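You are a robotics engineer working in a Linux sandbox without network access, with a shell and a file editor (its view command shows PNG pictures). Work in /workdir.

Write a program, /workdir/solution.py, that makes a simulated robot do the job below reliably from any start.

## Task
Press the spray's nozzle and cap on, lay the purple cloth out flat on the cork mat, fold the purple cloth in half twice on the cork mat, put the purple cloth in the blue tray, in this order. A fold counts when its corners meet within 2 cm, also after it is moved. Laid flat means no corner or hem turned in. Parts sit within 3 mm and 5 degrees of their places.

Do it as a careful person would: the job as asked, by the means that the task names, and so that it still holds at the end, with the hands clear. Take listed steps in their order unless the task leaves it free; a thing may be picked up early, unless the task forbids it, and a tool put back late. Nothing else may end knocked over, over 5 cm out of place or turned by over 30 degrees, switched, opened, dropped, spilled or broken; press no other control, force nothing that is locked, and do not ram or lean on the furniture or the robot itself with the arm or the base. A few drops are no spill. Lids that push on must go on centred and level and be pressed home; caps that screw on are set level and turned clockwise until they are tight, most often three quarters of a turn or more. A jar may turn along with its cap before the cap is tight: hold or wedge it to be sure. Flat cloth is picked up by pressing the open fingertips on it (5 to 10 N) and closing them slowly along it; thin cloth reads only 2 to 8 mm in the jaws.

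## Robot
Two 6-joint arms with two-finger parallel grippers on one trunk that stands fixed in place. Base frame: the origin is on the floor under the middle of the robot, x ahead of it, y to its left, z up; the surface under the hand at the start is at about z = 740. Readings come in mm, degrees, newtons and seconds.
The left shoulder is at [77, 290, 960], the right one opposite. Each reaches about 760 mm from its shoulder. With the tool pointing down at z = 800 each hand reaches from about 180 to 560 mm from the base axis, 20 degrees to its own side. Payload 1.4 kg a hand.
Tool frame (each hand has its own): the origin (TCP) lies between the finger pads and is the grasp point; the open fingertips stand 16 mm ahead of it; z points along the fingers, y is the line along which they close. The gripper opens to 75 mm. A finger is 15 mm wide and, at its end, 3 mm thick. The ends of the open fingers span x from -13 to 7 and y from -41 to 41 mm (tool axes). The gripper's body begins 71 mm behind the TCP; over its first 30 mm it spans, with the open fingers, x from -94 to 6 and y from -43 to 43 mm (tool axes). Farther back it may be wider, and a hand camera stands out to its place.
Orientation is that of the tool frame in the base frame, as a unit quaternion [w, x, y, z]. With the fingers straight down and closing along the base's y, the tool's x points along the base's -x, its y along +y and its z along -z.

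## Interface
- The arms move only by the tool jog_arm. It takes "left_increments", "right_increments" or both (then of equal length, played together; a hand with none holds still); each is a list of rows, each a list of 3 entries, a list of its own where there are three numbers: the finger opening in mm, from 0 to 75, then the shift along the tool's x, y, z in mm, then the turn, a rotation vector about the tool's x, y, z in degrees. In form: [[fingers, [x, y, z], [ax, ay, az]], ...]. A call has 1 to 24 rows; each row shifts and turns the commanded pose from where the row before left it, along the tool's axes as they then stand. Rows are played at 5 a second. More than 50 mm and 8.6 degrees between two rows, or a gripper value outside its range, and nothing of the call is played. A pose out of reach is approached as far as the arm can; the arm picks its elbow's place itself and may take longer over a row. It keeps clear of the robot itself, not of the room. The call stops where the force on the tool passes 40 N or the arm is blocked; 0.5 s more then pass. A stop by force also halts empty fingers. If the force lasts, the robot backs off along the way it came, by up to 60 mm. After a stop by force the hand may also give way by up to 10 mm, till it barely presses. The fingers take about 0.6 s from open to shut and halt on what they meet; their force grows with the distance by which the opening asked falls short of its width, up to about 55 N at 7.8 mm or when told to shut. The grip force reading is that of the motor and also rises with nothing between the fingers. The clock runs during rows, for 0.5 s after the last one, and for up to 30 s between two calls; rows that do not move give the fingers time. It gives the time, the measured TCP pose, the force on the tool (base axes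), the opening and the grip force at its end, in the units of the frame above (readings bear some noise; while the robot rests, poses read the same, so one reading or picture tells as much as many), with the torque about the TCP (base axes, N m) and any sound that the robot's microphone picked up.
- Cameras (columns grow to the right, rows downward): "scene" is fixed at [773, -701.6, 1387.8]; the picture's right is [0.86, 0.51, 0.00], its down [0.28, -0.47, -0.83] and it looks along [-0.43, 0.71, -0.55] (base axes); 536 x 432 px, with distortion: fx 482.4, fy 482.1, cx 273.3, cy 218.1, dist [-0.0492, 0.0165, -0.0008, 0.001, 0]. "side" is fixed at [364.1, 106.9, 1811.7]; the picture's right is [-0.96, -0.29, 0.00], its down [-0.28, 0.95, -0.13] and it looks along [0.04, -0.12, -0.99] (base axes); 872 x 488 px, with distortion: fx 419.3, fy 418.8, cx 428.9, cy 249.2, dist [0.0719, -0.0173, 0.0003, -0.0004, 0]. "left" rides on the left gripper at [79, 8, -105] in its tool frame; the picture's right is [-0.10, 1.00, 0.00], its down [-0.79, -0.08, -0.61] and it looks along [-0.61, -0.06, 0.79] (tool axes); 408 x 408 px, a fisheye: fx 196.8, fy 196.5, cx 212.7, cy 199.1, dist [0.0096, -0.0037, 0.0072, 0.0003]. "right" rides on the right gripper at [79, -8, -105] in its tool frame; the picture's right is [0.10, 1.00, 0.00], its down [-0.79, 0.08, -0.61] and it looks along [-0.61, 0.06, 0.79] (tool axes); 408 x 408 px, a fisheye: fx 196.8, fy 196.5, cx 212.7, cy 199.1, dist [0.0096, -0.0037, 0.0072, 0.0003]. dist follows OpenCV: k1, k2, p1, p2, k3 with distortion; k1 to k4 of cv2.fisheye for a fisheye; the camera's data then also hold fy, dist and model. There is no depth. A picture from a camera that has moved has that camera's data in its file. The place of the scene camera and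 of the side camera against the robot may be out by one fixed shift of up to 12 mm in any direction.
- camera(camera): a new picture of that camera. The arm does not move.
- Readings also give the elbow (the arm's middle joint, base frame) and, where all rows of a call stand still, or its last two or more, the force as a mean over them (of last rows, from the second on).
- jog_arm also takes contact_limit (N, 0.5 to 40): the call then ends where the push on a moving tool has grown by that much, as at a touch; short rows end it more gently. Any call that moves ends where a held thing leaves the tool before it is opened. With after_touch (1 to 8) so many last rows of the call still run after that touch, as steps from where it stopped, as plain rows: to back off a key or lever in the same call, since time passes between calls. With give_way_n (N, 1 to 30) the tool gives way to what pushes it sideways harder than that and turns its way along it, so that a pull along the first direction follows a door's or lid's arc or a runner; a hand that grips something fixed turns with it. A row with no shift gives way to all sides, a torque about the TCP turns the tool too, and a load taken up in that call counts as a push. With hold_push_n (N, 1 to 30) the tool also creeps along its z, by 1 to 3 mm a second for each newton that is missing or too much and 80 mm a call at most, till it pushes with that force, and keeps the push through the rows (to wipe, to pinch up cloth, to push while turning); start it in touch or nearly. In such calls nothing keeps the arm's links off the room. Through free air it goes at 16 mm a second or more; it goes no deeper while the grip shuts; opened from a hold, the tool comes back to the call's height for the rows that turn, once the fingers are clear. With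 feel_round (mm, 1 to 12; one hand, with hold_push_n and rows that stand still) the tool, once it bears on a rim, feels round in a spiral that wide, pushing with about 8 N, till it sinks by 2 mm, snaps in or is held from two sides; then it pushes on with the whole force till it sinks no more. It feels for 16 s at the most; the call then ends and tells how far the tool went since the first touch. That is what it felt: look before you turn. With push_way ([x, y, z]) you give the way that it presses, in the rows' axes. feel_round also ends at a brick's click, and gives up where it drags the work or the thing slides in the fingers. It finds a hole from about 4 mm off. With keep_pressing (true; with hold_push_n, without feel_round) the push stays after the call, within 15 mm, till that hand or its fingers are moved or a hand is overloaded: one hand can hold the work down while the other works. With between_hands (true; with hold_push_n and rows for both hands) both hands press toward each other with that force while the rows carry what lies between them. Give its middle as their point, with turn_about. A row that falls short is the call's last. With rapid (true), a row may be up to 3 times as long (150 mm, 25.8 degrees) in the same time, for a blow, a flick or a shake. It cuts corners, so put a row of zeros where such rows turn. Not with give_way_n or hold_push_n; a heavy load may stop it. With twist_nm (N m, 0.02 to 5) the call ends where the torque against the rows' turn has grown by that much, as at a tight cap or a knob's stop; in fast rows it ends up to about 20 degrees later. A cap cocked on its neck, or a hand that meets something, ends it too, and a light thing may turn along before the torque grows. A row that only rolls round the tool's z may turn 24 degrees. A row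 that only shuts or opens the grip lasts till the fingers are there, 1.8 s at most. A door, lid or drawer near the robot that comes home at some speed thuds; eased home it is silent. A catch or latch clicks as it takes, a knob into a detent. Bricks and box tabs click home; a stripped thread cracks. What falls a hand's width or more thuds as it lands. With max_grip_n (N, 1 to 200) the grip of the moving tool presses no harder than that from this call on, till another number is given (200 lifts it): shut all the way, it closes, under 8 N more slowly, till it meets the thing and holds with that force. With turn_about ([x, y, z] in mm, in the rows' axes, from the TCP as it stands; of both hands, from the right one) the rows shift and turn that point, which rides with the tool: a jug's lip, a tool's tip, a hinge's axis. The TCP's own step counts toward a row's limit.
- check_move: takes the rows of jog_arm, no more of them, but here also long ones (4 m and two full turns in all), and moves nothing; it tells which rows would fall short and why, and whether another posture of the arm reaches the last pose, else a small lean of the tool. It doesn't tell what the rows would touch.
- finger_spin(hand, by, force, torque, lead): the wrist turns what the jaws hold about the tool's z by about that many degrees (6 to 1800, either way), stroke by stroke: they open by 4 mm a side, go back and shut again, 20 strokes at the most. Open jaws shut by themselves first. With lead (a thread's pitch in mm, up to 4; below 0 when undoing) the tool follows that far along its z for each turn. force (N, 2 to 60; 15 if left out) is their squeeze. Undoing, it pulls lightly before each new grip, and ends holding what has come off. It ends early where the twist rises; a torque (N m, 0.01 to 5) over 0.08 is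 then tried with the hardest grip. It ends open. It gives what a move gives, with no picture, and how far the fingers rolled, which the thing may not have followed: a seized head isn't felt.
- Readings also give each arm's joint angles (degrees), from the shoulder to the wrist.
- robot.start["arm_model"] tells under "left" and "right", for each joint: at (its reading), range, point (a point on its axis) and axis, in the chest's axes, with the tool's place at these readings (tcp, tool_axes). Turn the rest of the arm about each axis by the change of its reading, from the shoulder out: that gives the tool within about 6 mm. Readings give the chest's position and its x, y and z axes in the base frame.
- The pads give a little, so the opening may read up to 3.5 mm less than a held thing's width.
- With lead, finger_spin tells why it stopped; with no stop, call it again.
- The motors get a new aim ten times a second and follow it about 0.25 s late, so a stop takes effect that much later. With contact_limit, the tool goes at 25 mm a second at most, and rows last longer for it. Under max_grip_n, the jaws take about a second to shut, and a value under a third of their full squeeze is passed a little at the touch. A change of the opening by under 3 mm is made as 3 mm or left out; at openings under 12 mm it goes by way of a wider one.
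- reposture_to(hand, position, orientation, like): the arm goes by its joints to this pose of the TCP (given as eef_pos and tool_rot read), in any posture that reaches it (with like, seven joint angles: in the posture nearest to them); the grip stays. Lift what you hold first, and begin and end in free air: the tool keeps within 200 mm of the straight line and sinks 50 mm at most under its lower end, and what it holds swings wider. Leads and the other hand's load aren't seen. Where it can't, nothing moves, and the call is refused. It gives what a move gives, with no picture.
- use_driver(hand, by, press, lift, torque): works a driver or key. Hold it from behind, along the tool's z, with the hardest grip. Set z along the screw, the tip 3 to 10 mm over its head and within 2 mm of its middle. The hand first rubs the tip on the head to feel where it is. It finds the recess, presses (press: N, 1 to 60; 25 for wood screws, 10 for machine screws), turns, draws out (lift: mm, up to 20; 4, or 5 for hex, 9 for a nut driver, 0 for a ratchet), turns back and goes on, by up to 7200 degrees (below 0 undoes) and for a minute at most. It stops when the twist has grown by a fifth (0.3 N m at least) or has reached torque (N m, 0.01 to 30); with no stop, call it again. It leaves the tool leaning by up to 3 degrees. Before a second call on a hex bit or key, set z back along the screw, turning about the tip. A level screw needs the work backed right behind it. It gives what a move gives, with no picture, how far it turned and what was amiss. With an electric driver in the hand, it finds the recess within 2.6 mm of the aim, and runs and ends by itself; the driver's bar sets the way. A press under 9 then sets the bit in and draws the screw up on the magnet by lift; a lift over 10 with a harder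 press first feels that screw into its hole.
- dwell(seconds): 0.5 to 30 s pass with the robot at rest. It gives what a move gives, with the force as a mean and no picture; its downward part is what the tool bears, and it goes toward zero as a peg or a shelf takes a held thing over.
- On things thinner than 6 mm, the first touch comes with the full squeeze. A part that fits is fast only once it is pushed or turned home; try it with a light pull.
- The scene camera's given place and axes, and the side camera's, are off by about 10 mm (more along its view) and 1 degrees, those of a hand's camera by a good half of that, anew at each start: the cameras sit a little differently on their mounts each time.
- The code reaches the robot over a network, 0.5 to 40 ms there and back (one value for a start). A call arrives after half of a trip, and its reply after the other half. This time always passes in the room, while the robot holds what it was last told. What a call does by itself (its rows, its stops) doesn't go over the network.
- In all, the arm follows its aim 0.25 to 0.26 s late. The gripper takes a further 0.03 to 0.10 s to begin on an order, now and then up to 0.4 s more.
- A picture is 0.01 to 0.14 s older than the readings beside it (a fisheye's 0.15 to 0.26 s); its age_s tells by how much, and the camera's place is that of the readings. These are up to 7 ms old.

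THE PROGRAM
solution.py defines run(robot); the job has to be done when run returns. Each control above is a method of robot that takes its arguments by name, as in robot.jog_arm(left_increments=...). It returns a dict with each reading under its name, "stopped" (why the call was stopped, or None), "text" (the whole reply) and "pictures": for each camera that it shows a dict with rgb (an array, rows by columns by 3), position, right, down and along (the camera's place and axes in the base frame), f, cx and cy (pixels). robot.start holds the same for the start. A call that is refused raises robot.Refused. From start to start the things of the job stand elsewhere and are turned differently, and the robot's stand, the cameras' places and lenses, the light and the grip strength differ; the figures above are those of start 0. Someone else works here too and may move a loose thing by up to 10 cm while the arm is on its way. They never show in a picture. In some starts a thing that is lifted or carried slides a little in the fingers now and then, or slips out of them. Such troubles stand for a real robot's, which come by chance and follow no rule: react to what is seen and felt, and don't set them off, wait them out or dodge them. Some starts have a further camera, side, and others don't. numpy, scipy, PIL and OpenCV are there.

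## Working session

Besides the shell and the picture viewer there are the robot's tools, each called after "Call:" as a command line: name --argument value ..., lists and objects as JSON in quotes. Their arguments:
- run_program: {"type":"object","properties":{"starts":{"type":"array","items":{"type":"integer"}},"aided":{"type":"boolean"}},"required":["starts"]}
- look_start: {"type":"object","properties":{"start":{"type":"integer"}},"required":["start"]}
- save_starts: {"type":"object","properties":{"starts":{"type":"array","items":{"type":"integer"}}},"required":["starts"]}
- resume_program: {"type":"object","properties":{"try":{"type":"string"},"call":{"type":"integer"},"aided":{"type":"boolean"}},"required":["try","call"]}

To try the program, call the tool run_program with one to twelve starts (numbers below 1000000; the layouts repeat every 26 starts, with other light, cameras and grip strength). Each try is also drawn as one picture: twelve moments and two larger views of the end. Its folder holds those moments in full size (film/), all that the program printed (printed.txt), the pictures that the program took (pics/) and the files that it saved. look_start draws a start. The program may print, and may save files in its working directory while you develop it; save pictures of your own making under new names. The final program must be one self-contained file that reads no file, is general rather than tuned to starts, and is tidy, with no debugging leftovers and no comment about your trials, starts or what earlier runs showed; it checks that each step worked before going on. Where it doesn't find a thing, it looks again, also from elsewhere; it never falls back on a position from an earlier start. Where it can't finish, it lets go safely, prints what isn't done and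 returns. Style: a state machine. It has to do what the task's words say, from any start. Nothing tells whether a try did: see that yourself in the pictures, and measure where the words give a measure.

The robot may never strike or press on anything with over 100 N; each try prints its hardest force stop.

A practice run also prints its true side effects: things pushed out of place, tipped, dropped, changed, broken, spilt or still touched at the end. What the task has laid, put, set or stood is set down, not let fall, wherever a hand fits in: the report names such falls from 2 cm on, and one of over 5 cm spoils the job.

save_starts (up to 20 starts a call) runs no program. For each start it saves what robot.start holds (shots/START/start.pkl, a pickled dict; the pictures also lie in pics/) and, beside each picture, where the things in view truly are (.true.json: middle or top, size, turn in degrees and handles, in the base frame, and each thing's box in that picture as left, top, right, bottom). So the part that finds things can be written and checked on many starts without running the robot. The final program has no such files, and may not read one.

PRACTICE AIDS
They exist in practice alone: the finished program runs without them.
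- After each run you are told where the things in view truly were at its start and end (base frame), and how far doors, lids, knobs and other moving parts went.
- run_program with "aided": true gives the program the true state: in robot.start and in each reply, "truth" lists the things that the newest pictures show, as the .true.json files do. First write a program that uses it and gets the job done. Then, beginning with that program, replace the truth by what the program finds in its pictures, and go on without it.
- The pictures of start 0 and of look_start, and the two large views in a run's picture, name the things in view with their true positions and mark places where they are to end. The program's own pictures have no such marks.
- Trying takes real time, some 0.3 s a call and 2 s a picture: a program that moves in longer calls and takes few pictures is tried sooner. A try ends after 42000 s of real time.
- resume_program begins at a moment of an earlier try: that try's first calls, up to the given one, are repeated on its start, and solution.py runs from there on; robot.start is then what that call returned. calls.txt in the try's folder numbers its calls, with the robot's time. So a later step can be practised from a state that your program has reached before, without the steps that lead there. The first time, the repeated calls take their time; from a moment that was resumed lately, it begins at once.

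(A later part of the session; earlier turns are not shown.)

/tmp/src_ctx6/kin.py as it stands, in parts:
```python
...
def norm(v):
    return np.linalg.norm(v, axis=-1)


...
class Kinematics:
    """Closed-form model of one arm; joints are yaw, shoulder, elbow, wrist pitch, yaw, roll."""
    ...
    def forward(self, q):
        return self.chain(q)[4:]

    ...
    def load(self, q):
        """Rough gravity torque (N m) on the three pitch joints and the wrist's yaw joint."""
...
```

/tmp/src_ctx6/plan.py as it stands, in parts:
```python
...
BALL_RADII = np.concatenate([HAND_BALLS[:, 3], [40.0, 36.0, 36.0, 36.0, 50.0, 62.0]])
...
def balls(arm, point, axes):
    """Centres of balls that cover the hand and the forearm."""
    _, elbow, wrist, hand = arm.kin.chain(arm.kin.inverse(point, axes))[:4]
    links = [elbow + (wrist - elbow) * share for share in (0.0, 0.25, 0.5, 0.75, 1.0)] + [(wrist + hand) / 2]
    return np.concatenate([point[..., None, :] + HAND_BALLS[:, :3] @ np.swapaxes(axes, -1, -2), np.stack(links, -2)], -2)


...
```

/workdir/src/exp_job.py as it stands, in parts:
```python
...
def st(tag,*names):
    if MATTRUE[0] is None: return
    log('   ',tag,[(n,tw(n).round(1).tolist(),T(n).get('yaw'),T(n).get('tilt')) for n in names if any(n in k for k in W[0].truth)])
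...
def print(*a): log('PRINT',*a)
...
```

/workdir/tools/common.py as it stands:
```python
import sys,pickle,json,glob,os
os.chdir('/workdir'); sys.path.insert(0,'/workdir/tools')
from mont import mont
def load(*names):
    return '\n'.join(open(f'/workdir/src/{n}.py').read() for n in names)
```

View /workdir/view/a.png

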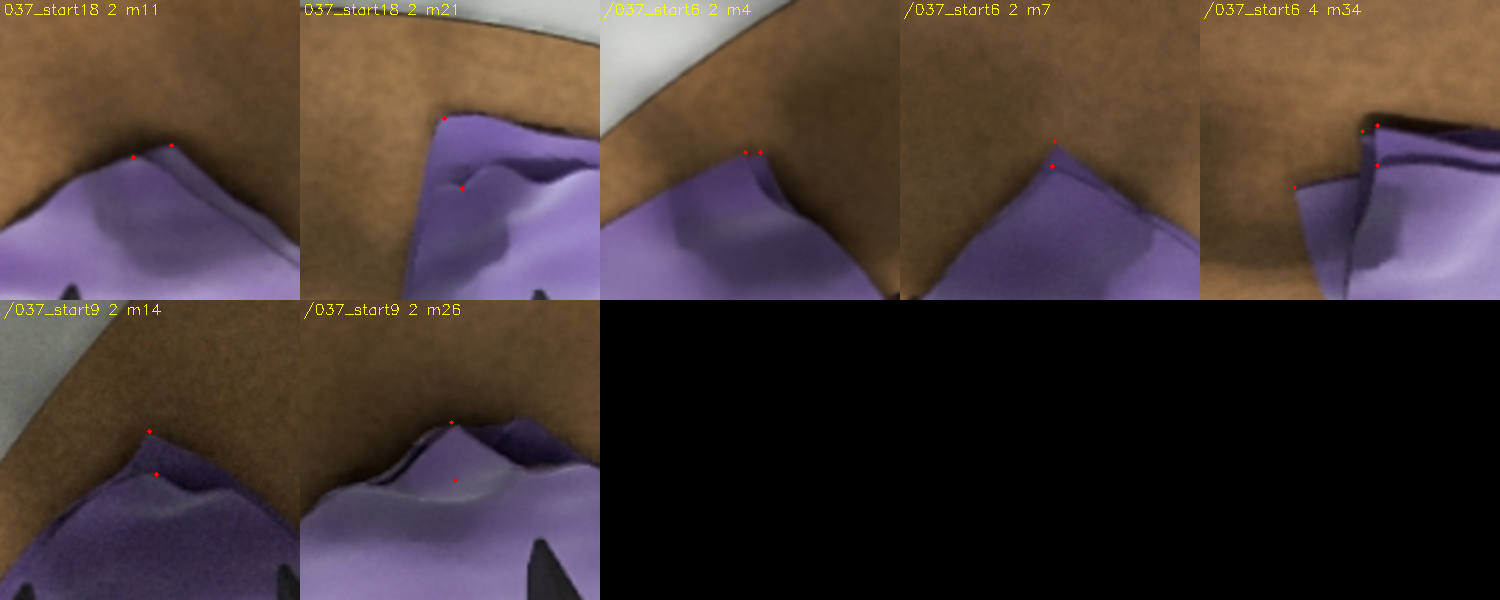

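```bash
cd /workdir && grep -n -B7 -A3 "blocked" runs/093_start8/dev.txt | cut -c1-230 | head -60; echo; grep -h "STOP\|FAILED" runs/093_start{1,2,6,7,9,10,13}/dev.txt | cut -c1-150 | head -40
```

```text
360-[663] TEXT left hand out of reach, approached as far as the arm can: row 18 (row 18: the arm would meet the other arm; short by 23.0 mm and 6.0 degrees)
361-[664] TEXT left hand out of reach, approached as far as the arm can: row 1 (row 1: the arm would meet the other arm; short by 30.0 mm and 6.0 degrees)
362-[664] TEXT right hand out of reach, approached as far as the arm can: row 1 (row 1: the arm would meet the other arm; short by 12.0 mm and 0.0 degrees)
363-[666]    hover left (-97, 35) 0.0
364-[668]    hover right (-45, 15) 0.0
365-[669] TEXT left hand out of reach, approached as far as the arm can: row 1 (row 1: the arm would meet the other arm; short by 8.0 mm and 1.0 degrees)
366-[669] TEXT right hand out of reach, approached as far as the arm can: row 1 (row 1: the arm would meet the other arm; short by 8.0 mm and 0.0 degrees)
367:[670] STOP jog_arm stopped in row 2 (left hand): the arm was blocked (arm near the other arm); the commanded pose is now the measured one
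368-[670] TEXT left hand out of reach, approached as far as the arm can: row 1 (row 1: the arm would meet the other arm; short by 38.0 mm and 7.0 degrees)
369-[670] TEXT right hand out of reach, approached as far as the arm can: row 1 (row 1: the arm would meet the other arm; short by 38.0 mm and 1.0 degrees)
370:[671] STOP jog_arm stopped in row 4 (left hand): the arm was blocked (arm near the other arm); the commanded pose is now the measured one
371-[672] TEXT right hand out of reach, approached as far as the arm can: row 3 (row 3: the arm would meet the robot's body; short by 0.0 mm and 0.0 degrees)
372-[672]    pinch [('l', [25.3, 75.6, 144.5], 43.5, np.float64(-0.7)), ('r', [-5.1, 1.2, 88.3], 43.8, np.float64(-0.8))]
373-[673] FAILED the cloth was not carried all the way (it left the fingers)
374-[673] STATE recover 922.9
375-[675] STATE look_at_cloth 925.8
376-[680]    QUAD look area 0.84 sides [285.4 252.4 275.  281.7] gaps [ 1.   9.8  2.9 12.7] wob 9.0
377-[680]    TRUE look 0.84 top 772.0 sides [272. 244. 252. 263.] z [1. 5. 1. 1.]
378-[680] STATE spread_cloth 931.2
379-[680]    choose 18 [(0, 27), (1, 27)]
380-[681] TEXT left hand out of reach, approached as far as the arm can: row 18 (row 18: the arm would meet the other arm; short by 14.0 mm and 3.0 degrees)
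381:[682] STOP jog_arm stopped in row 1 (left hand): the arm was blocked (arm near the other arm); the commanded pose is now the measured one
382-[682] TEXT left hand out of reach, approached as far as the arm can: row 1 (row 1: the arm would meet the other arm; short by 19.0 mm and 4.0 degrees)
383-[682] TEXT right hand out of reach, approached as far as the arm can: row 1 (row 1: the arm would meet the other arm; short by 13.0 mm and 0.0 degrees)
384-[684]    hover left (-97, 35) 0.0
385-[686]    hover right (-45, 15) 0.0
386-[687] TEXT left hand out of reach, approached as far as the arm can: row 1 (row 1: the arm would meet the other arm; short by 14.0 mm and 2.0 degrees)
387-[687] TEXT right hand out of reach, approached as far as the arm can: row 1 (row 1: the arm would meet the other arm; short by 5.0 mm and 0.0 degrees)
388:[688] STOP jog_arm stopped in row 1 (left hand): the arm was blocked (arm near the other arm); the commanded pose is now the measured one
389-[688] TEXT left hand out of reach, approached as far as the arm can: row 1 (row 1: the arm would meet the other arm; short by 38.0 mm and 7.0 degrees)
390-[688] TEXT right hand out of reach, approached as far as the arm can: row 1 (row 1: the arm would meet the other arm; short by 39.0 mm and 1.0 degrees)
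391-[689] TEXT left hand out of reach, approached as far as the arm can: row 2 (row 2: the arm would meet the robot's body; short by 0.0 mm and 0.0 degrees)
--
395-[691] STATE recover 947.4
396-[693] STATE look_at_cloth 950.5
397-[698]    QUAD look area 0.84 sides [285.6 252.3 275.1 281.9] gaps [ 1.1  9.9  2.8 13. ] wob 9.0
398-[698]    TRUE look 0.84 top 772.0 sides [272. 244. 252. 263.] z [1. 5. 1. 1.]
399-[698] STATE spread_cloth 956.3
400-[698]    choose 19 [(0, 27), (1, 26)]
401-[699] TEXT left hand out of reach, approached as far as the arm can: row 18 (row 18: the arm would meet the other arm; short by 13.0 mm and 3.0 degrees)
402:[700] STOP jog_arm stopped in row 1 (left hand): the arm was blocked (arm near the other arm); the commanded pose is now the measured one
403-[700] TEXT left hand out of reach, approached as far as the arm can: row 1 (row 1: the arm would meet the other arm; short by 20.0 mm and 3.0 degrees)
404-[700] TEXT right hand out of reach, approached as far as the arm can: row 1 (row 1: the arm would meet the other arm; short by 13.0 mm and 0.0 degrees)
405-[702]    hover left (-97, 35) 0.0
406-[704]    hover right (-45, 15) 0.0
407-[705] TEXT left hand out of reach, approached as far as the arm can: row 1 (row 1: the arm would meet the other arm; short by 8.0 mm and 1.0 degrees)
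408-[705] TEXT right hand out of reach, approached as far as the arm can: row 1 (row 1: the arm would meet the other arm; short by 7.0 mm and 0.0 degrees)
409:[706] STOP jog_arm stopped in row 1 (left hand): the arm was blocked (arm near the other arm); the commanded pose is now the measured one
410-[706] TEXT left hand out of reach, approached as far as the arm can: row 1 (row 1: the arm would meet the other arm; short by 39.0 mm and 7.0 degrees)
411-[706] TEXT right hand out of reach, approached as far as the arm can: row 1 (row 1: the arm would meet the other arm; short by 39.0 mm and 0.0 degrees)
412:[707] STOP jog_arm stopped in row 1 (left hand): the arm was blocked (arm near the other arm); the commanded pose is now the measured one
413:[708] STOP jog_arm stopped in row 1 (left hand): the arm was blocked (arm near the other arm); the commanded pose is now the measured one
414-[708]    pinch [('l', [27.2, 66.2, 154.2], 44.0, np.float64(0.2)), ('r', [-0.9, 5.1, 109.4], 44.0, np.float64(-0.2))]
415-[709] TEXT right hand out of reach, approached as far as the arm can: row 1 (row 1: the arm would meet the other arm; short by 10.0 mm and 1.0 degrees)
416-[709] FAILED the cloth was not carried all the way (it left the fingers)

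[331] FAILED the cloth is not where it was seen
[160] STOP jog_arm stopped in row 12 (right hand): the held thing left the tool; the commanded pose is now the measured one
[162] FAILED the cap slipped out of the fingers
[348] STOP jog_arm stopped in row 14 (left hand): the held thing left the tool; the commanded pose is now the measured one
[500] FAILED the cloth was not carried all the way (it left the fingers)
[656] STOP jog_arm stopped in row 14 (left hand): the force on the tool passed its limit at 40 N (the readings are from after the stop); the commanded
[285] FAILED the cloth is not where it was seen
[308] STOP jog_arm stopped in row 3 (left hand): the held thing left the tool; the commanded pose is now the measured one
[322] FAILED the cloth was not carried all the way (it left the fingers)
[561] STOP jog_arm stopped in row 14 (right hand): the held thing left the tool; the commanded pose is now the measured one
[561] FAILED the cloth was not carried all the way (stopped in row 14 (right hand): the held thing left the tool; the commanded pose is now the measur
[204] STOP jog_arm stopped in row 1 (right hand): the held thing left the tool; the commanded pose is now the measured one
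[206] FAILED the bottle is not where it was seen
[226] FAILED the cap slipped out of the fingers
[280] FAILED the cap slipped out of the fingers
[504] STOP jog_arm stopped in row 13 (left hand): the held thing left the tool; the commanded pose is now the measured one
[715] STOP jog_arm stopped in row 9 (left hand): the arm was blocked (arm near the other arm); the commanded pose is now the measured one
[203] STOP jog_arm stopped in row 5 (right hand): the held thing left the tool; the commanded pose is now the measured one
[212] FAILED the cap slipped out of the fingers
[651] STOP jog_arm stopped in row 2 (right hand): the held thing left the tool; the commanded pose is now the measured one
```

```bash
cd /workdir && cat > /tmp/g.py <<'E'
from ck import *
import builtins,re,types
P=builtins.print
for d in sorted(glob.glob('/workdir/runs/093*')+glob.glob('/workdir/runs/048*')):
    try: st,calls=pickle.load(open(d+'/calls.pkl','rb'))
    except Exception: continue
    if 'arm_model' not in st: continue
    bad={int(re.match(r'\[(\d+)',l).group(1)) for l in open(d+'/dev.txt') if 'other arm' in l}
    K={s:types.SimpleNamespace(kin=Kinematics(st['arm_model'][s],st['chest position'])) for s in('left','right')}
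    out=[];good=[]
    for n,name,k,r in calls:
        B=[balls(K[s],*K[s].kin.forward(np.delete(np.array(r[s+'_joint angles'],float),2))) for s in K]
        D=norm(B[0][:,None]-B[1])-BALL_RADII[:,None]-BALL_RADII
        i,j=np.unravel_index(D.argmin(),D.shape)
        (out if n in bad else good).append((int(D.min()),int(i),int(j)))
    if out: P(d[-12:],'BAD',sorted(set(out))[:10],'GOOD',sorted(set(good))[:4])
P(len(BALL_RADII),BALL_RADII)
E
tools/py /tmp/g.py; grep -n -B12 "force on the tool passed" runs/093_start2/dev.txt runs/093_start8/dev.txt | cut -c1-170 | tail -30
```

```text
/048_start13 BAD [(40, 13, 16), (41, 8, 16), (41, 13, 16), (42, 13, 16), (43, 13, 16), (44, 13, 16), (46, 13, 17)] GOOD [(28, 10, 2), (29, 10, 2), (30, 8, 4), (31, 10, 2)]
s/048_start2 BAD [(38, 16, 13)] GOOD [(32, 11, 4), (33, 2, 4), (34, 13, 13), (37, 4, 15)]
s/048_start3 BAD [(60, 10, 11)] GOOD [(5, 5, 4), (17, 5, 4), (20, 10, 4), (20, 11, 4)]
s/048_start6 BAD [(35, 13, 1), (36, 13, 1)] GOOD [(28, 11, 5), (29, 13, 13), (32, 8, 8), (32, 10, 2)]
s/048_start9 BAD [(18, 11, 17), (21, 8, 17), (29, 11, 16), (30, 8, 17), (32, 11, 17), (36, 13, 17), (47, 13, 16), (48, 2, 4)] GOOD [(20, 11, 4), (25, 8, 17), (27, 8, 16), (29, 11, 4)]
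s/093_start2 BAD [(60, 16, 5)] GOOD [(32, 5, 4), (34, 5, 4), (35, 15, 15), (36, 15, 15)]
s/093_start6 BAD [(34, 13, 1)] GOOD [(27, 8, 4), (29, 8, 2), (33, 10, 11), (34, 13, 1)]
s/093_start8 BAD [(29, 8, 16), (29, 13, 17), (30, 13, 16), (31, 2, 15), (31, 8, 16), (32, 2, 15), (32, 8, 16), (35, 8, 16), (36, 8, 16), (39, 8, 16)] GOOD [(15, 8, 4), (24, 8, 16), (25, 8, 16), (26, 8, 16)]
s/093_start9 BAD [(48, 11, 17)] GOOD [(33, 11, 2), (36, 11, 4), (37, 5, 21), (37, 11, 2)]
22 [14. 20. 22. 22. 18. 18. 14. 20. 22. 22. 18. 18. 48. 64. 14. 22. 40. 36. 36. 36. 50. 62.]
runs/093_start2/dev.txt-303-[619]    hover left (-45, 10) 0.0
runs/093_start2/dev.txt-304-[621]    hover right (75, 15) 0.0
runs/093_start2/dev.txt-305-[625]    pinch [('l', [-0.8, -1.7, -0.6], 3.5, np.float64(9.5)), ('r', [-7.4, 6.2, 1.1], 5.2, np.float64(7.1))]
runs/093_start2/dev.txt-306-[635]    tension 3.6 260 271
runs/093_start2/dev.txt-307-[638]    laid -1.0 29.21 215.6 267.9 [((-74, 9), (-75, 10)), ((46, 14), (45, 15))]
runs/093_start2/dev.txt-308-[642] STATE look_at_cloth 964.3
runs/093_start2/dev.txt-309-[647]    QUAD look area 0.28 sides [220.8 265.    9.1 375.7] gaps [57.8  4.2 17.  25. ] wob 25.5
runs/093_start2/dev.txt-310-[647]    TRUE look 0.3 top 777.0 sides [135.  99.  81. 233.] z [ 1.  8. 27. 18.]
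runs/093_start2/dev.txt-311-[647] STATE spread_cloth 968.2
runs/093_start2/dev.txt-312-[647]    choose 56 [(0, 42), (3, 46)]
runs/093_start2/dev.txt-313-[651]    hover left (-44, 25) 0.0
runs/093_start2/dev.txt-314-[653]    hover right (0, 10) 0.0
runs/093_start2/dev.txt:315:[656] STOP jog_arm stopped in row 14 (left hand): the force on the tool passed its limit at 40 N (the readings are from after the stop); the c
--
runs/093_start8/dev.txt-281-[461]    hover right (0, 10) 0.0
runs/093_start8/dev.txt-282-[464] STOP jog_arm stopped in row 15 (left hand): the held thing left the tool; the commanded pose is now the measured one
runs/093_start8/dev.txt-283-[465]    pinch [('l', [-0.7, 0.1, 1.3], 6.4, np.float64(2.2)), ('r', [-0.6, 12.0, 1.8], 2.7, np.float64(8.2))]
runs/093_start8/dev.txt-284-[481]    tension 1.3 337 336
runs/093_start8/dev.txt-285-[484]    laid -1.0 -5.71 215.79 333.36 [((-77, 15), (-75, 15)), ((6, 10), (7, 25))]
runs/093_start8/dev.txt-286-[488] STATE look_at_cloth 570.5
runs/093_start8/dev.txt-287-[493]    QUAD look area 0.34 sides [217.4   9.7 293.8 460.9] gaps [36.8  7.  12.4 57.2] wob 21.3
runs/093_start8/dev.txt-288-[493]    TRUE look 0.35 top 776.0 sides [232. 256. 201. 256.] z [2. 1. 3. 1.]
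runs/093_start8/dev.txt-289-[493] STATE spread_cloth 574.3
runs/093_start8/dev.txt-290-[493]    choose 57 [(3, 41), (2, 49)]
runs/093_start8/dev.txt-291-[497]    hover left (-45, 20) 0.0
runs/093_start8/dev.txt-292-[499]    hover right (22, 40) 0.0
runs/093_start8/dev.txt:293:[503] STOP jog_arm stopped in row 7 (right hand): the force on the tool passed its limit at 50 N (the readings are from after the stop); the c
```

```bash
cd /workdir && sed -n 1,182p src/parts.py
```

```text
# ---------------------------------------------------------------- seeing the spray's parts

def teal(image):
    """How far green and blue stand above red, and the pixels of the label's and cap's colour."""
    red, green, blue = np.moveaxis(image, -1, 0)
    rise = np.minimum(green, blue) - red
    return rise, (rise > 0.27 * green + 0.012) & (np.abs(blue - green) < 0.6 * rise)


def black(image):
    """How dark each pixel is, and the pixels of the nozzle's colour."""
    return -0.35 * np.minimum(image[..., 0], 1.0), (image.max(-1) < 0.42) & (np.ptp(image, axis=-1) < 0.12)


def at_pixels(image, pixels):
    pixels = pixels.astype(np.float32).reshape(-1, pixels.shape[-2], 2)
    return cv2.remap(image.astype(np.float32), pixels[..., 0], pixels[..., 1], cv2.INTER_CUBIC, borderMode=cv2.BORDER_REPLICATE)


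class Cylinder:
    """A round part of one colour, fitted to its outline in any number of views."""

    solid = True

    def __init__(self, centre, axis=UP):
        self.centre, self.axis = np.array(centre, float), axis

    def contour(self, view):
        """Points on the outline, with their outward normals and lengths in the picture."""
        height = (view.origin - self.centre) @ self.axis
        eye = view.origin - self.centre - height * self.axis
        edge, half = np.arccos(self.radius / max(norm(eye), self.radius)), self.length / 2
        upper = 2 * np.pi - edge if self.solid and height > half else -edge
        lower = edge - 2 * np.pi if self.solid and height < -half else edge
        legs = [(edge, -half, edge, half), (edge, half, upper, half), (-edge, half, -edge, -half), (-edge, -half, lower, -half)]
        angle, offset = np.vstack([np.linspace(leg[:2], leg[2:], 16, endpoint=False) for leg in legs]).T[..., None]
        points = self.centre + offset * self.axis + self.radius * (
            np.cos(angle) * unit(eye) + np.sin(angle) * np.cross(self.axis, unit(eye)))
        pixels = view.project(points)
        normals = (np.roll(pixels, -1, 0) - np.roll(pixels, 1, 0))[:, ::-1] * [0.5, -0.5]
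        return points, unit(normals) * np.sign((normals * (pixels - pixels.mean(0))).sum()), norm(normals)

    def scale(self, view):
        return view.focal[0] / norm(self.centre - view.origin)

    def scores(self, view, contrast, shifts, step):
        """How well the outline lies on the colour's edge, for each shift of the part."""
        points, normals, lengths = self.contour(view)
        pixels, reach = view.project(points + shifts[:, None]), 0.8 + step * self.scale(view)
        rise = sum(at_pixels(contrast, pixels - gap * normals) - at_pixels(contrast, pixels + gap * normals)
                   for gap in (reach, 0.45 * reach))
        return np.tanh(np.maximum(rise, 0.0) / 0.5) @ lengths

    def fit(self, views, steps=(1.0, 0.3, 0.1), ways=np.eye(3)[:2]):
        """Slide the part along some ways, and turn it if it lies on its side, till its outline fits the views."""
        contrasts = [self.colour(view.image)[0] for view in views]
        grid = (np.indices([9] * len(ways)).reshape(len(ways), -1).T - 4) @ np.array(ways)
        grid = grid[np.argsort(norm(grid))]
        for step in steps:
            turns = [0.0] if self.upright else vec(0, -1, 1, -2, 2, -3, 3) * (25.0 if step > 3.0 else 3.0 * step)
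            tried = [type(self)(self.centre, rot(2, turn) @ self.axis) for turn in turns]
            scores = np.array([sum(part.scores(view, contrast, grid * step, step) for view, contrast in zip(views, contrasts))
                               for part in tried])
            turn, shift = np.unravel_index(scores.argmax(), scores.shape)
            self.centre, self.axis, self.score = self.centre + grid[shift] * step, tried[turn].axis, scores.max()
        return self

    def agreement(self, view):
        """The share of the outline that has the part's colour inside it and an edge on it."""
        points, normals, lengths = self.contour(view)
        contrast, mask = self.colour(view.image)
        pixels, gap = view.project(points), 1.0 + 0.8 * self.scale(view)
        inside, outside = pixels - gap * normals, pixels + gap * normals
        good = (at_pixels(contrast, inside) - at_pixels(contrast, outside) > 0.045) & (at_pixels(mask, inside - 0.5 * gap * normals) > 0.5)
        return float((good & view.shows(pixels))[0] @ lengths / lengths.sum())

    @property
    def upright(self):
        return abs(self.axis[2]) > 0.7

    @property
    def height(self):
        """The middle's height over what the part rests on."""
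        return self.length / 2 if self.upright else self.radius

    @property
    def post(self):
        radius = self.radius if self.upright else np.hypot(self.radius, self.length / 2)
        return self.centre, radius, self.centre[2] + self.height

    @classmethod
    def rested(cls, views, mat, place, steps):
        """The part near a place on the bench, standing or lying, whichever fits the views better."""
        parts = [cls(place, axis) for axis in cls.attitudes]
        for part in parts:
            for some in (steps[:2], steps[2:]):
                part.centre[2] = mat.ground(part.centre) + part.height
                part.fit(views, some)
        return max(parts, key=lambda part: part.score * (cls.favour if part.upright else 1.0))

    @classmethod
    def find(cls, views, mat, others=()):
        """The best fit among the patches of the part's colour and size on the bench, or None."""
        found, tried = [], []
        for view in views:
            _, _, stats, middles = cv2.connectedComponentsWithStats(cls.colour(view.image)[1].astype(np.uint8))
            for area, middle in zip(stats[1:, 4], middles[1:]):
                seed = cls(view.on_plane(middle, TABLE_Z + cls(np.zeros(3)).height))
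                size = area / seed.scale(view) ** 2 / (2.0 * cls.radius * cls.length)
                if (0.1 < size < 2.5 and area > 12 and mat.near(seed.centre)
                        and all(norm(seed.centre - place) > cls.radius for place in tried)):
                    tried.append(seed.centre)
                    found.append(cls.rested(views, mat, seed.centre, (cls.radius / 3.2, 2.0, 1.0, 0.5)))
        found = [part for part in found if all(norm((part.centre - other.centre)[:2]) > 0.9 * (cls.radius + other.radius) for other in others)]
        support = [np.sort([part.agreement(view) for view in views])[-2:].mean() for part in found]
        log('   find', cls.__name__, [(p.centre.round(1).tolist(), round(float(s), 2)) for p, s in zip(found, support)])
        return found[int(np.argmax(support))] if found and max(support) > cls.enough else None


class Bottle(Cylinder):
    """The bottle, known by its label."""

    name, radius, length, height, enough = "bottle", 21.2, 60.5, 43.5, 0.42
    colour, attitudes, favour, solid = staticmethod(teal), [UP], 1.0, False

    @property
    def foot(self):
        return self.centre - UP * self.height

    @property
    def post(self):
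        return self.centre, self.radius + 1.0, self.foot[2] + 132.0

    def orient(self, views):
        """Find the way that the label faces."""
        normals = along(np.arange(0.0, 360.0, 10.0))
        points = self.centre + normals * self.radius + UP * np.linspace(-26.0, 26.0, 7)[:, None, None]
        votes, seen = 0.0, 0.0
        for view in views:
            facing = np.maximum(normals @ unit(view.origin - self.centre), 0.0) * view.shows(view.project(self.centre))
            votes = votes + facing * (np.minimum(2.0 * at_pixels(teal(view.image)[1], view.project(points)).mean(0), 1.0) - 0.5)
            seen = seen + facing
        self.front = unit(votes / (seen + 0.2) @ normals)


class Fitting(Cylinder):
    """A part that is pushed on the bottle. Once it is oriented, its axis points out of its open end.

    Heights of its rim on the bottle: near the top (entry), surely on its way (guided) and home (seat).
    The fingertips take it at a height (hold) over its rim."""

    attitudes = [-UP, along(0.0)]

    def orient(self, views):
        """Tell the open end by the shade inside its rim. Returns whether a view showed an end well enough."""
        votes = 0.0
        for view in views:
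            eye = unit(view.origin - self.centre)
            facing, near = eye @ self.axis, unit(eye - (eye @ self.axis) * self.axis)
            if abs(facing) * self.scale(view) * self.bore > 0.9 + self.bore / 6 and self.agreement(view) > 0.7:
                face = self.centre + np.sign(facing) * self.axis * self.length / 2
                ring = along(np.arange(0.0, 360.0, 30.0))[:, :2] @ [near, np.cross(self.axis, near)]
                shade, light = (np.median(at_pixels(view.image[..., 1], view.project(face + radius * ring)))
                                for radius in (0.4 * self.bore, self.rim))
                votes += np.sign(facing) * np.clip(0.7 - shade / light, -0.2, 0.2)
                log('      end', round(facing, 2), round(self.scale(view), 2), round(shade / light, 2))
        self.axis = self.axis * (-1.0 if votes < 0.0 else 1.0)
        return abs(votes) > 0.12 or (self.upright and votes == 0.0)


class Nozzle(Fitting):
    name, radius, length, bore, rim, enough, favour = "nozzle", 7.0, 16.0, 2.5, 4.5, 0.6, 1.08
    entry, guided, seat, hold, grip = 112.0, 109.0, 106.3, 3.5, 55.0
    colour = staticmethod(black)


class Cap(Fitting):
    name, radius, length, bore, rim, enough, favour = "cap", 13.0, 36.0, 12.0, 11.6, 0.65, 1.0
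    entry, guided, seat, hold, grip = 116.0, 101.0, 92.0, 16.0, 30.0
    colour = staticmethod(teal)
```

```bash
cd /workdir && cat > tools/flat.py <<'E'
import sys,glob,re
def nums(s): return [float(x) for x in re.findall(r'-?\d+\.?\d*',s)]
R=[]
for g in sys.argv[1:]:
  for d in sorted(glob.glob(f'/workdir/runs/{g}*')):
    for l in open(d+'/dev.txt'):
        if 'QUAD look' in l: q=nums(l.split('look')[1])
        if 'TRUE look' in l:
            v=nums(l.split('look')[1])
            if q[0]>.895: R.append((int(min(v[2:6])),f'{v[0]:.2f} z{int(max(v[6:10])):2d} | a{q[0]:.2f} s{int(min(q[1:5]))} g{max(q[5:9]):.0f} w{q[9]:.0f}'))
R.sort()
n=(len(R)+2)//3
for i in range(n): print('   ||  '.join(f'{R[j][0]} {R[j][1]:30s}' for j in range(i,len(R),n)))
E
python3 tools/flat.py 048 093; cat view/summ.txt | head -30 | cut -c1-170
```

```text
217 0.92 z 1 | a0.92 s270 g28 w20    ||  258 0.92 z 9 | a0.92 s269 g14 w12    ||  272 0.94 z12 | a0.94 s278 g11 w11 
219 0.89 z14 | a0.90 s264 g28 w21    ||  259 0.92 z 6 | a0.91 s270 g8 w7      ||  272 0.95 z 4 | a0.93 s274 g4 w7   
225 0.91 z 6 | a0.92 s273 g27 w20    ||  259 0.93 z 2 | a0.93 s267 g19 w14    ||  272 0.96 z 9 | a0.94 s284 g8 w6   
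234 0.96 z 7 | a0.95 s278 g24 w17    ||  259 0.94 z11 | a0.95 s286 g17 w12    ||  272 0.97 z 8 | a0.96 s289 g11 w10 
237 0.92 z 9 | a0.91 s271 g10 w9     ||  260 0.91 z14 | a0.91 s267 g12 w9     ||  274 0.95 z 4 | a0.94 s280 g10 w7  
238 0.89 z 5 | a0.90 s272 g28 w20    ||  261 0.95 z11 | a0.95 s288 g20 w14    ||  274 0.95 z20 | a0.95 s282 g10 w9  
240 0.93 z 6 | a0.93 s254 g15 w11    ||  261 0.96 z 6 | a0.95 s287 g24 w18    ||  275 0.93 z13 | a0.92 s278 g15 w11 
241 0.90 z10 | a0.90 s257 g19 w15    ||  262 0.91 z 6 | a0.91 s263 g23 w16    ||  275 0.97 z 9 | a0.97 s291 g15 w11 
241 0.91 z 7 | a0.93 s281 g28 w19    ||  262 0.95 z 5 | a0.95 s288 g20 w14    ||  275 0.97 z11 | a0.98 s293 g22 w16 
242 0.94 z 1 | a0.94 s282 g22 w16    ||  263 0.88 z 8 | a0.90 s270 g12 w12    ||  277 0.96 z 9 | a0.97 s291 g11 w8  
243 0.90 z12 | a0.90 s272 g22 w16    ||  263 0.93 z12 | a0.92 s269 g8 w6      ||  278 0.96 z12 | a0.96 s290 g9 w7   
246 0.91 z12 | a0.91 s271 g18 w12    ||  264 0.95 z15 | a0.95 s288 g21 w15    ||  280 0.93 z 6 | a0.93 s279 g9 w9   
246 0.93 z 8 | a0.91 s260 g22 w18    ||  265 0.94 z 1 | a0.92 s273 g9 w7      ||  280 0.97 z 6 | a0.97 s283 g9 w8   
249 0.91 z 7 | a0.91 s271 g20 w16    ||  265 0.95 z 6 | a0.95 s286 g15 w14    ||  280 0.97 z17 | a0.97 s286 g12 w8  
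250 0.91 z20 | a0.91 s268 g22 w16    ||  266 0.94 z 1 | a0.93 s283 g11 w10    ||  281 0.94 z 6 | a0.95 s287 g12 w9  
250 0.92 z 6 | a0.90 s264 g21 w15    ||  266 0.94 z16 | a0.94 s284 g14 w12    ||  282 0.96 z 6 | a0.94 s279 g6 w6   
252 0.90 z 9 | a0.90 s272 g19 w15    ||  267 0.93 z10 | a0.94 s278 g16 w13    ||  282 0.96 z16 | a0.95 s284 g7 w5   
253 0.90 z 9 | a0.90 s260 g10 w8     ||  267 0.95 z14 | a0.94 s275 g11 w11    ||  283 0.96 z 9 | a0.97 s285 g10 w7  
254 0.94 z11 | a0.93 s275 g11 w7     ||  267 0.96 z 9 | a0.96 s284 g14 w12    ||  285 0.97 z 8 | a0.96 s286 g7 w6   
254 0.97 z11 | a0.95 s286 g20 w14    ||  268 0.95 z 9 | a0.95 s281 g15 w11    ||  286 0.96 z 4 | a0.96 s289 g7 w6   
255 0.93 z 6 | a0.92 s270 g18 w17    ||  270 0.94 z14 | a0.94 s269 g7 w8      ||  286 0.97 z 4 | a0.95 s285 g11 w9  
256 0.95 z 9 | a0.94 s271 g18 w14    ||  271 0.96 z 6 | a0.95 s281 g17 w12    ||  286 0.97 z 8 | a0.96 s283 g8 w5   
257 0.89 z 5 | a0.90 s267 g18 w12    ||  271 0.97 z 7 | a0.95 s283 g8 w6      ||  288 0.98 z 9 | a0.98 s292 g7 w5   
== 0 ['scene', 'right', 'left', 'side'] [309.4, 124.9, 998.0] [270.6, -447.6, 996.5] [0.0, -0.1, 960.1] scene [ 773.  -701.6 1387.8] (432, 536) (408, 408)
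    screen spray bottle [486.0, -245.0, 797.0] [42.0, 42.0, 113.0] -74.0 0
    black spray nozzle [389.0, -268.0, 748.0] [14.0, 14.0, 16.0] 77.0 0
    teal spray cap [341.0, -250.0, 753.0] [26.0, 26.0, 36.0] 71.0 90
    purple cloth [371.0, 322.0, 759.0] 801.0 0.24 [[451.0, 321.0, 743.0], [423.0, 248.0, 741.0], [302.0, 335.0, 741.0], [381.0, 419.0, 741.0]]
    cork mat [438.0, -20.0, 743.0] [370.0, 350.0] -90.0 None
    blue tray [633.0, 310.0, 744.0] [212.0, 212.0] -90.0 None
    others: [('new display', [391.0, -406.0, 755.0])] 11
== 1 ['scene', 'right', 'left', 'side'] [305.6, 134.4, 998.4] [248.7, -469.5, 1018.5] [-0.1, -0.0, 960.0] scene [ 761.7 -589.1 1614. ] (432, 536) (408, 408)
    screen spray bottle [488.0, -296.0, 797.0] [42.0, 42.0, 113.0] 156.0 0
    black spray nozzle [517.0, -355.0, 748.0] [14.0, 14.0, 16.0] 59.0 0
    teal spray cap [403.0, -334.0, 753.0] [26.0, 26.0, 36.0] -171.0 90
    purple cloth [458.0, 277.0, 761.0] 801.0 0.3 [[535.0, 284.0, 752.0], [497.0, 222.0, 741.0], [389.0, 252.0, 741.0], [397.0, 376.0, 741.0]]
    cork mat [538.0, -70.0, 743.0] [370.0, 350.0] -90.0 None
    blue tray [733.0, 260.0, 744.0] [212.0, 212.0] -90.0 None
    others: [('new display', [491.0, -456.0, 755.0])] 10
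== 2 ['scene', 'right', 'left', 'side'] [299.2, 151.7, 997.9] [268.9, -448.3, 1025.4] [0.0, -0.1, 960.1] scene [ 720.5 -547.7 1547.8] (432, 536) (408, 408)
    screen spray bottle [296.0, -282.0, 797.0] [42.0, 42.0, 113.0] -51.0 0
    black spray nozzle [410.0, -270.0, 748.0] [14.0, 14.0, 16.0] 41.0 0
    teal spray cap [606.0, -227.0, 753.0] [26.0, 26.0, 36.0] -101.0 90
    purple cloth [356.0, 263.0, 757.0] 798.0 0.32 [[438.0, 274.0, 742.0], [401.0, 203.0, 741.0], [280.0, 263.0, 741.0], [301.0, 387.0, 741.0]]
    cork mat [388.0, -20.0, 743.0] [370.0, 350.0] -90.0 None
    blue tray [583.0, 310.0, 755.0] [220.0, 220.0, 30.0] -90.0 0
    others: [('new display', [341.0, -406.0, 755.0])] 12
== 3 ['scene', 'right', 'left', 'side'] [259.8, 84.3, 998.1] [259.5, -464.0, 998.2] [0.1, -0.0, 959.9] scene [ 867.5 -652.3 1473.6] (432, 536) (408, 408)
    screen spray bottle [352.0, -407.0, 797.0] [42.0, 42.0, 113.0] -98.0 0
    black spray nozzle [435.0, -234.0, 748.0] [14.0, 14.0, 16.0] -66.0 0
    teal spray cap [425.0, -281.0, 753.0] [26.0, 26.0, 36.0] -25.0 90
    purple cloth [435.0, 336.0, 760.0] 798.0 0.24 [[512.0, 374.0, 743.0], [502.0, 288.0, 742.0], [373.0, 289.0, 741.0], [401.0, 379.0, 793.0]]
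    cork mat [488.0, -20.0, 743.0] [370.0, 350.0] -90.0 None
```

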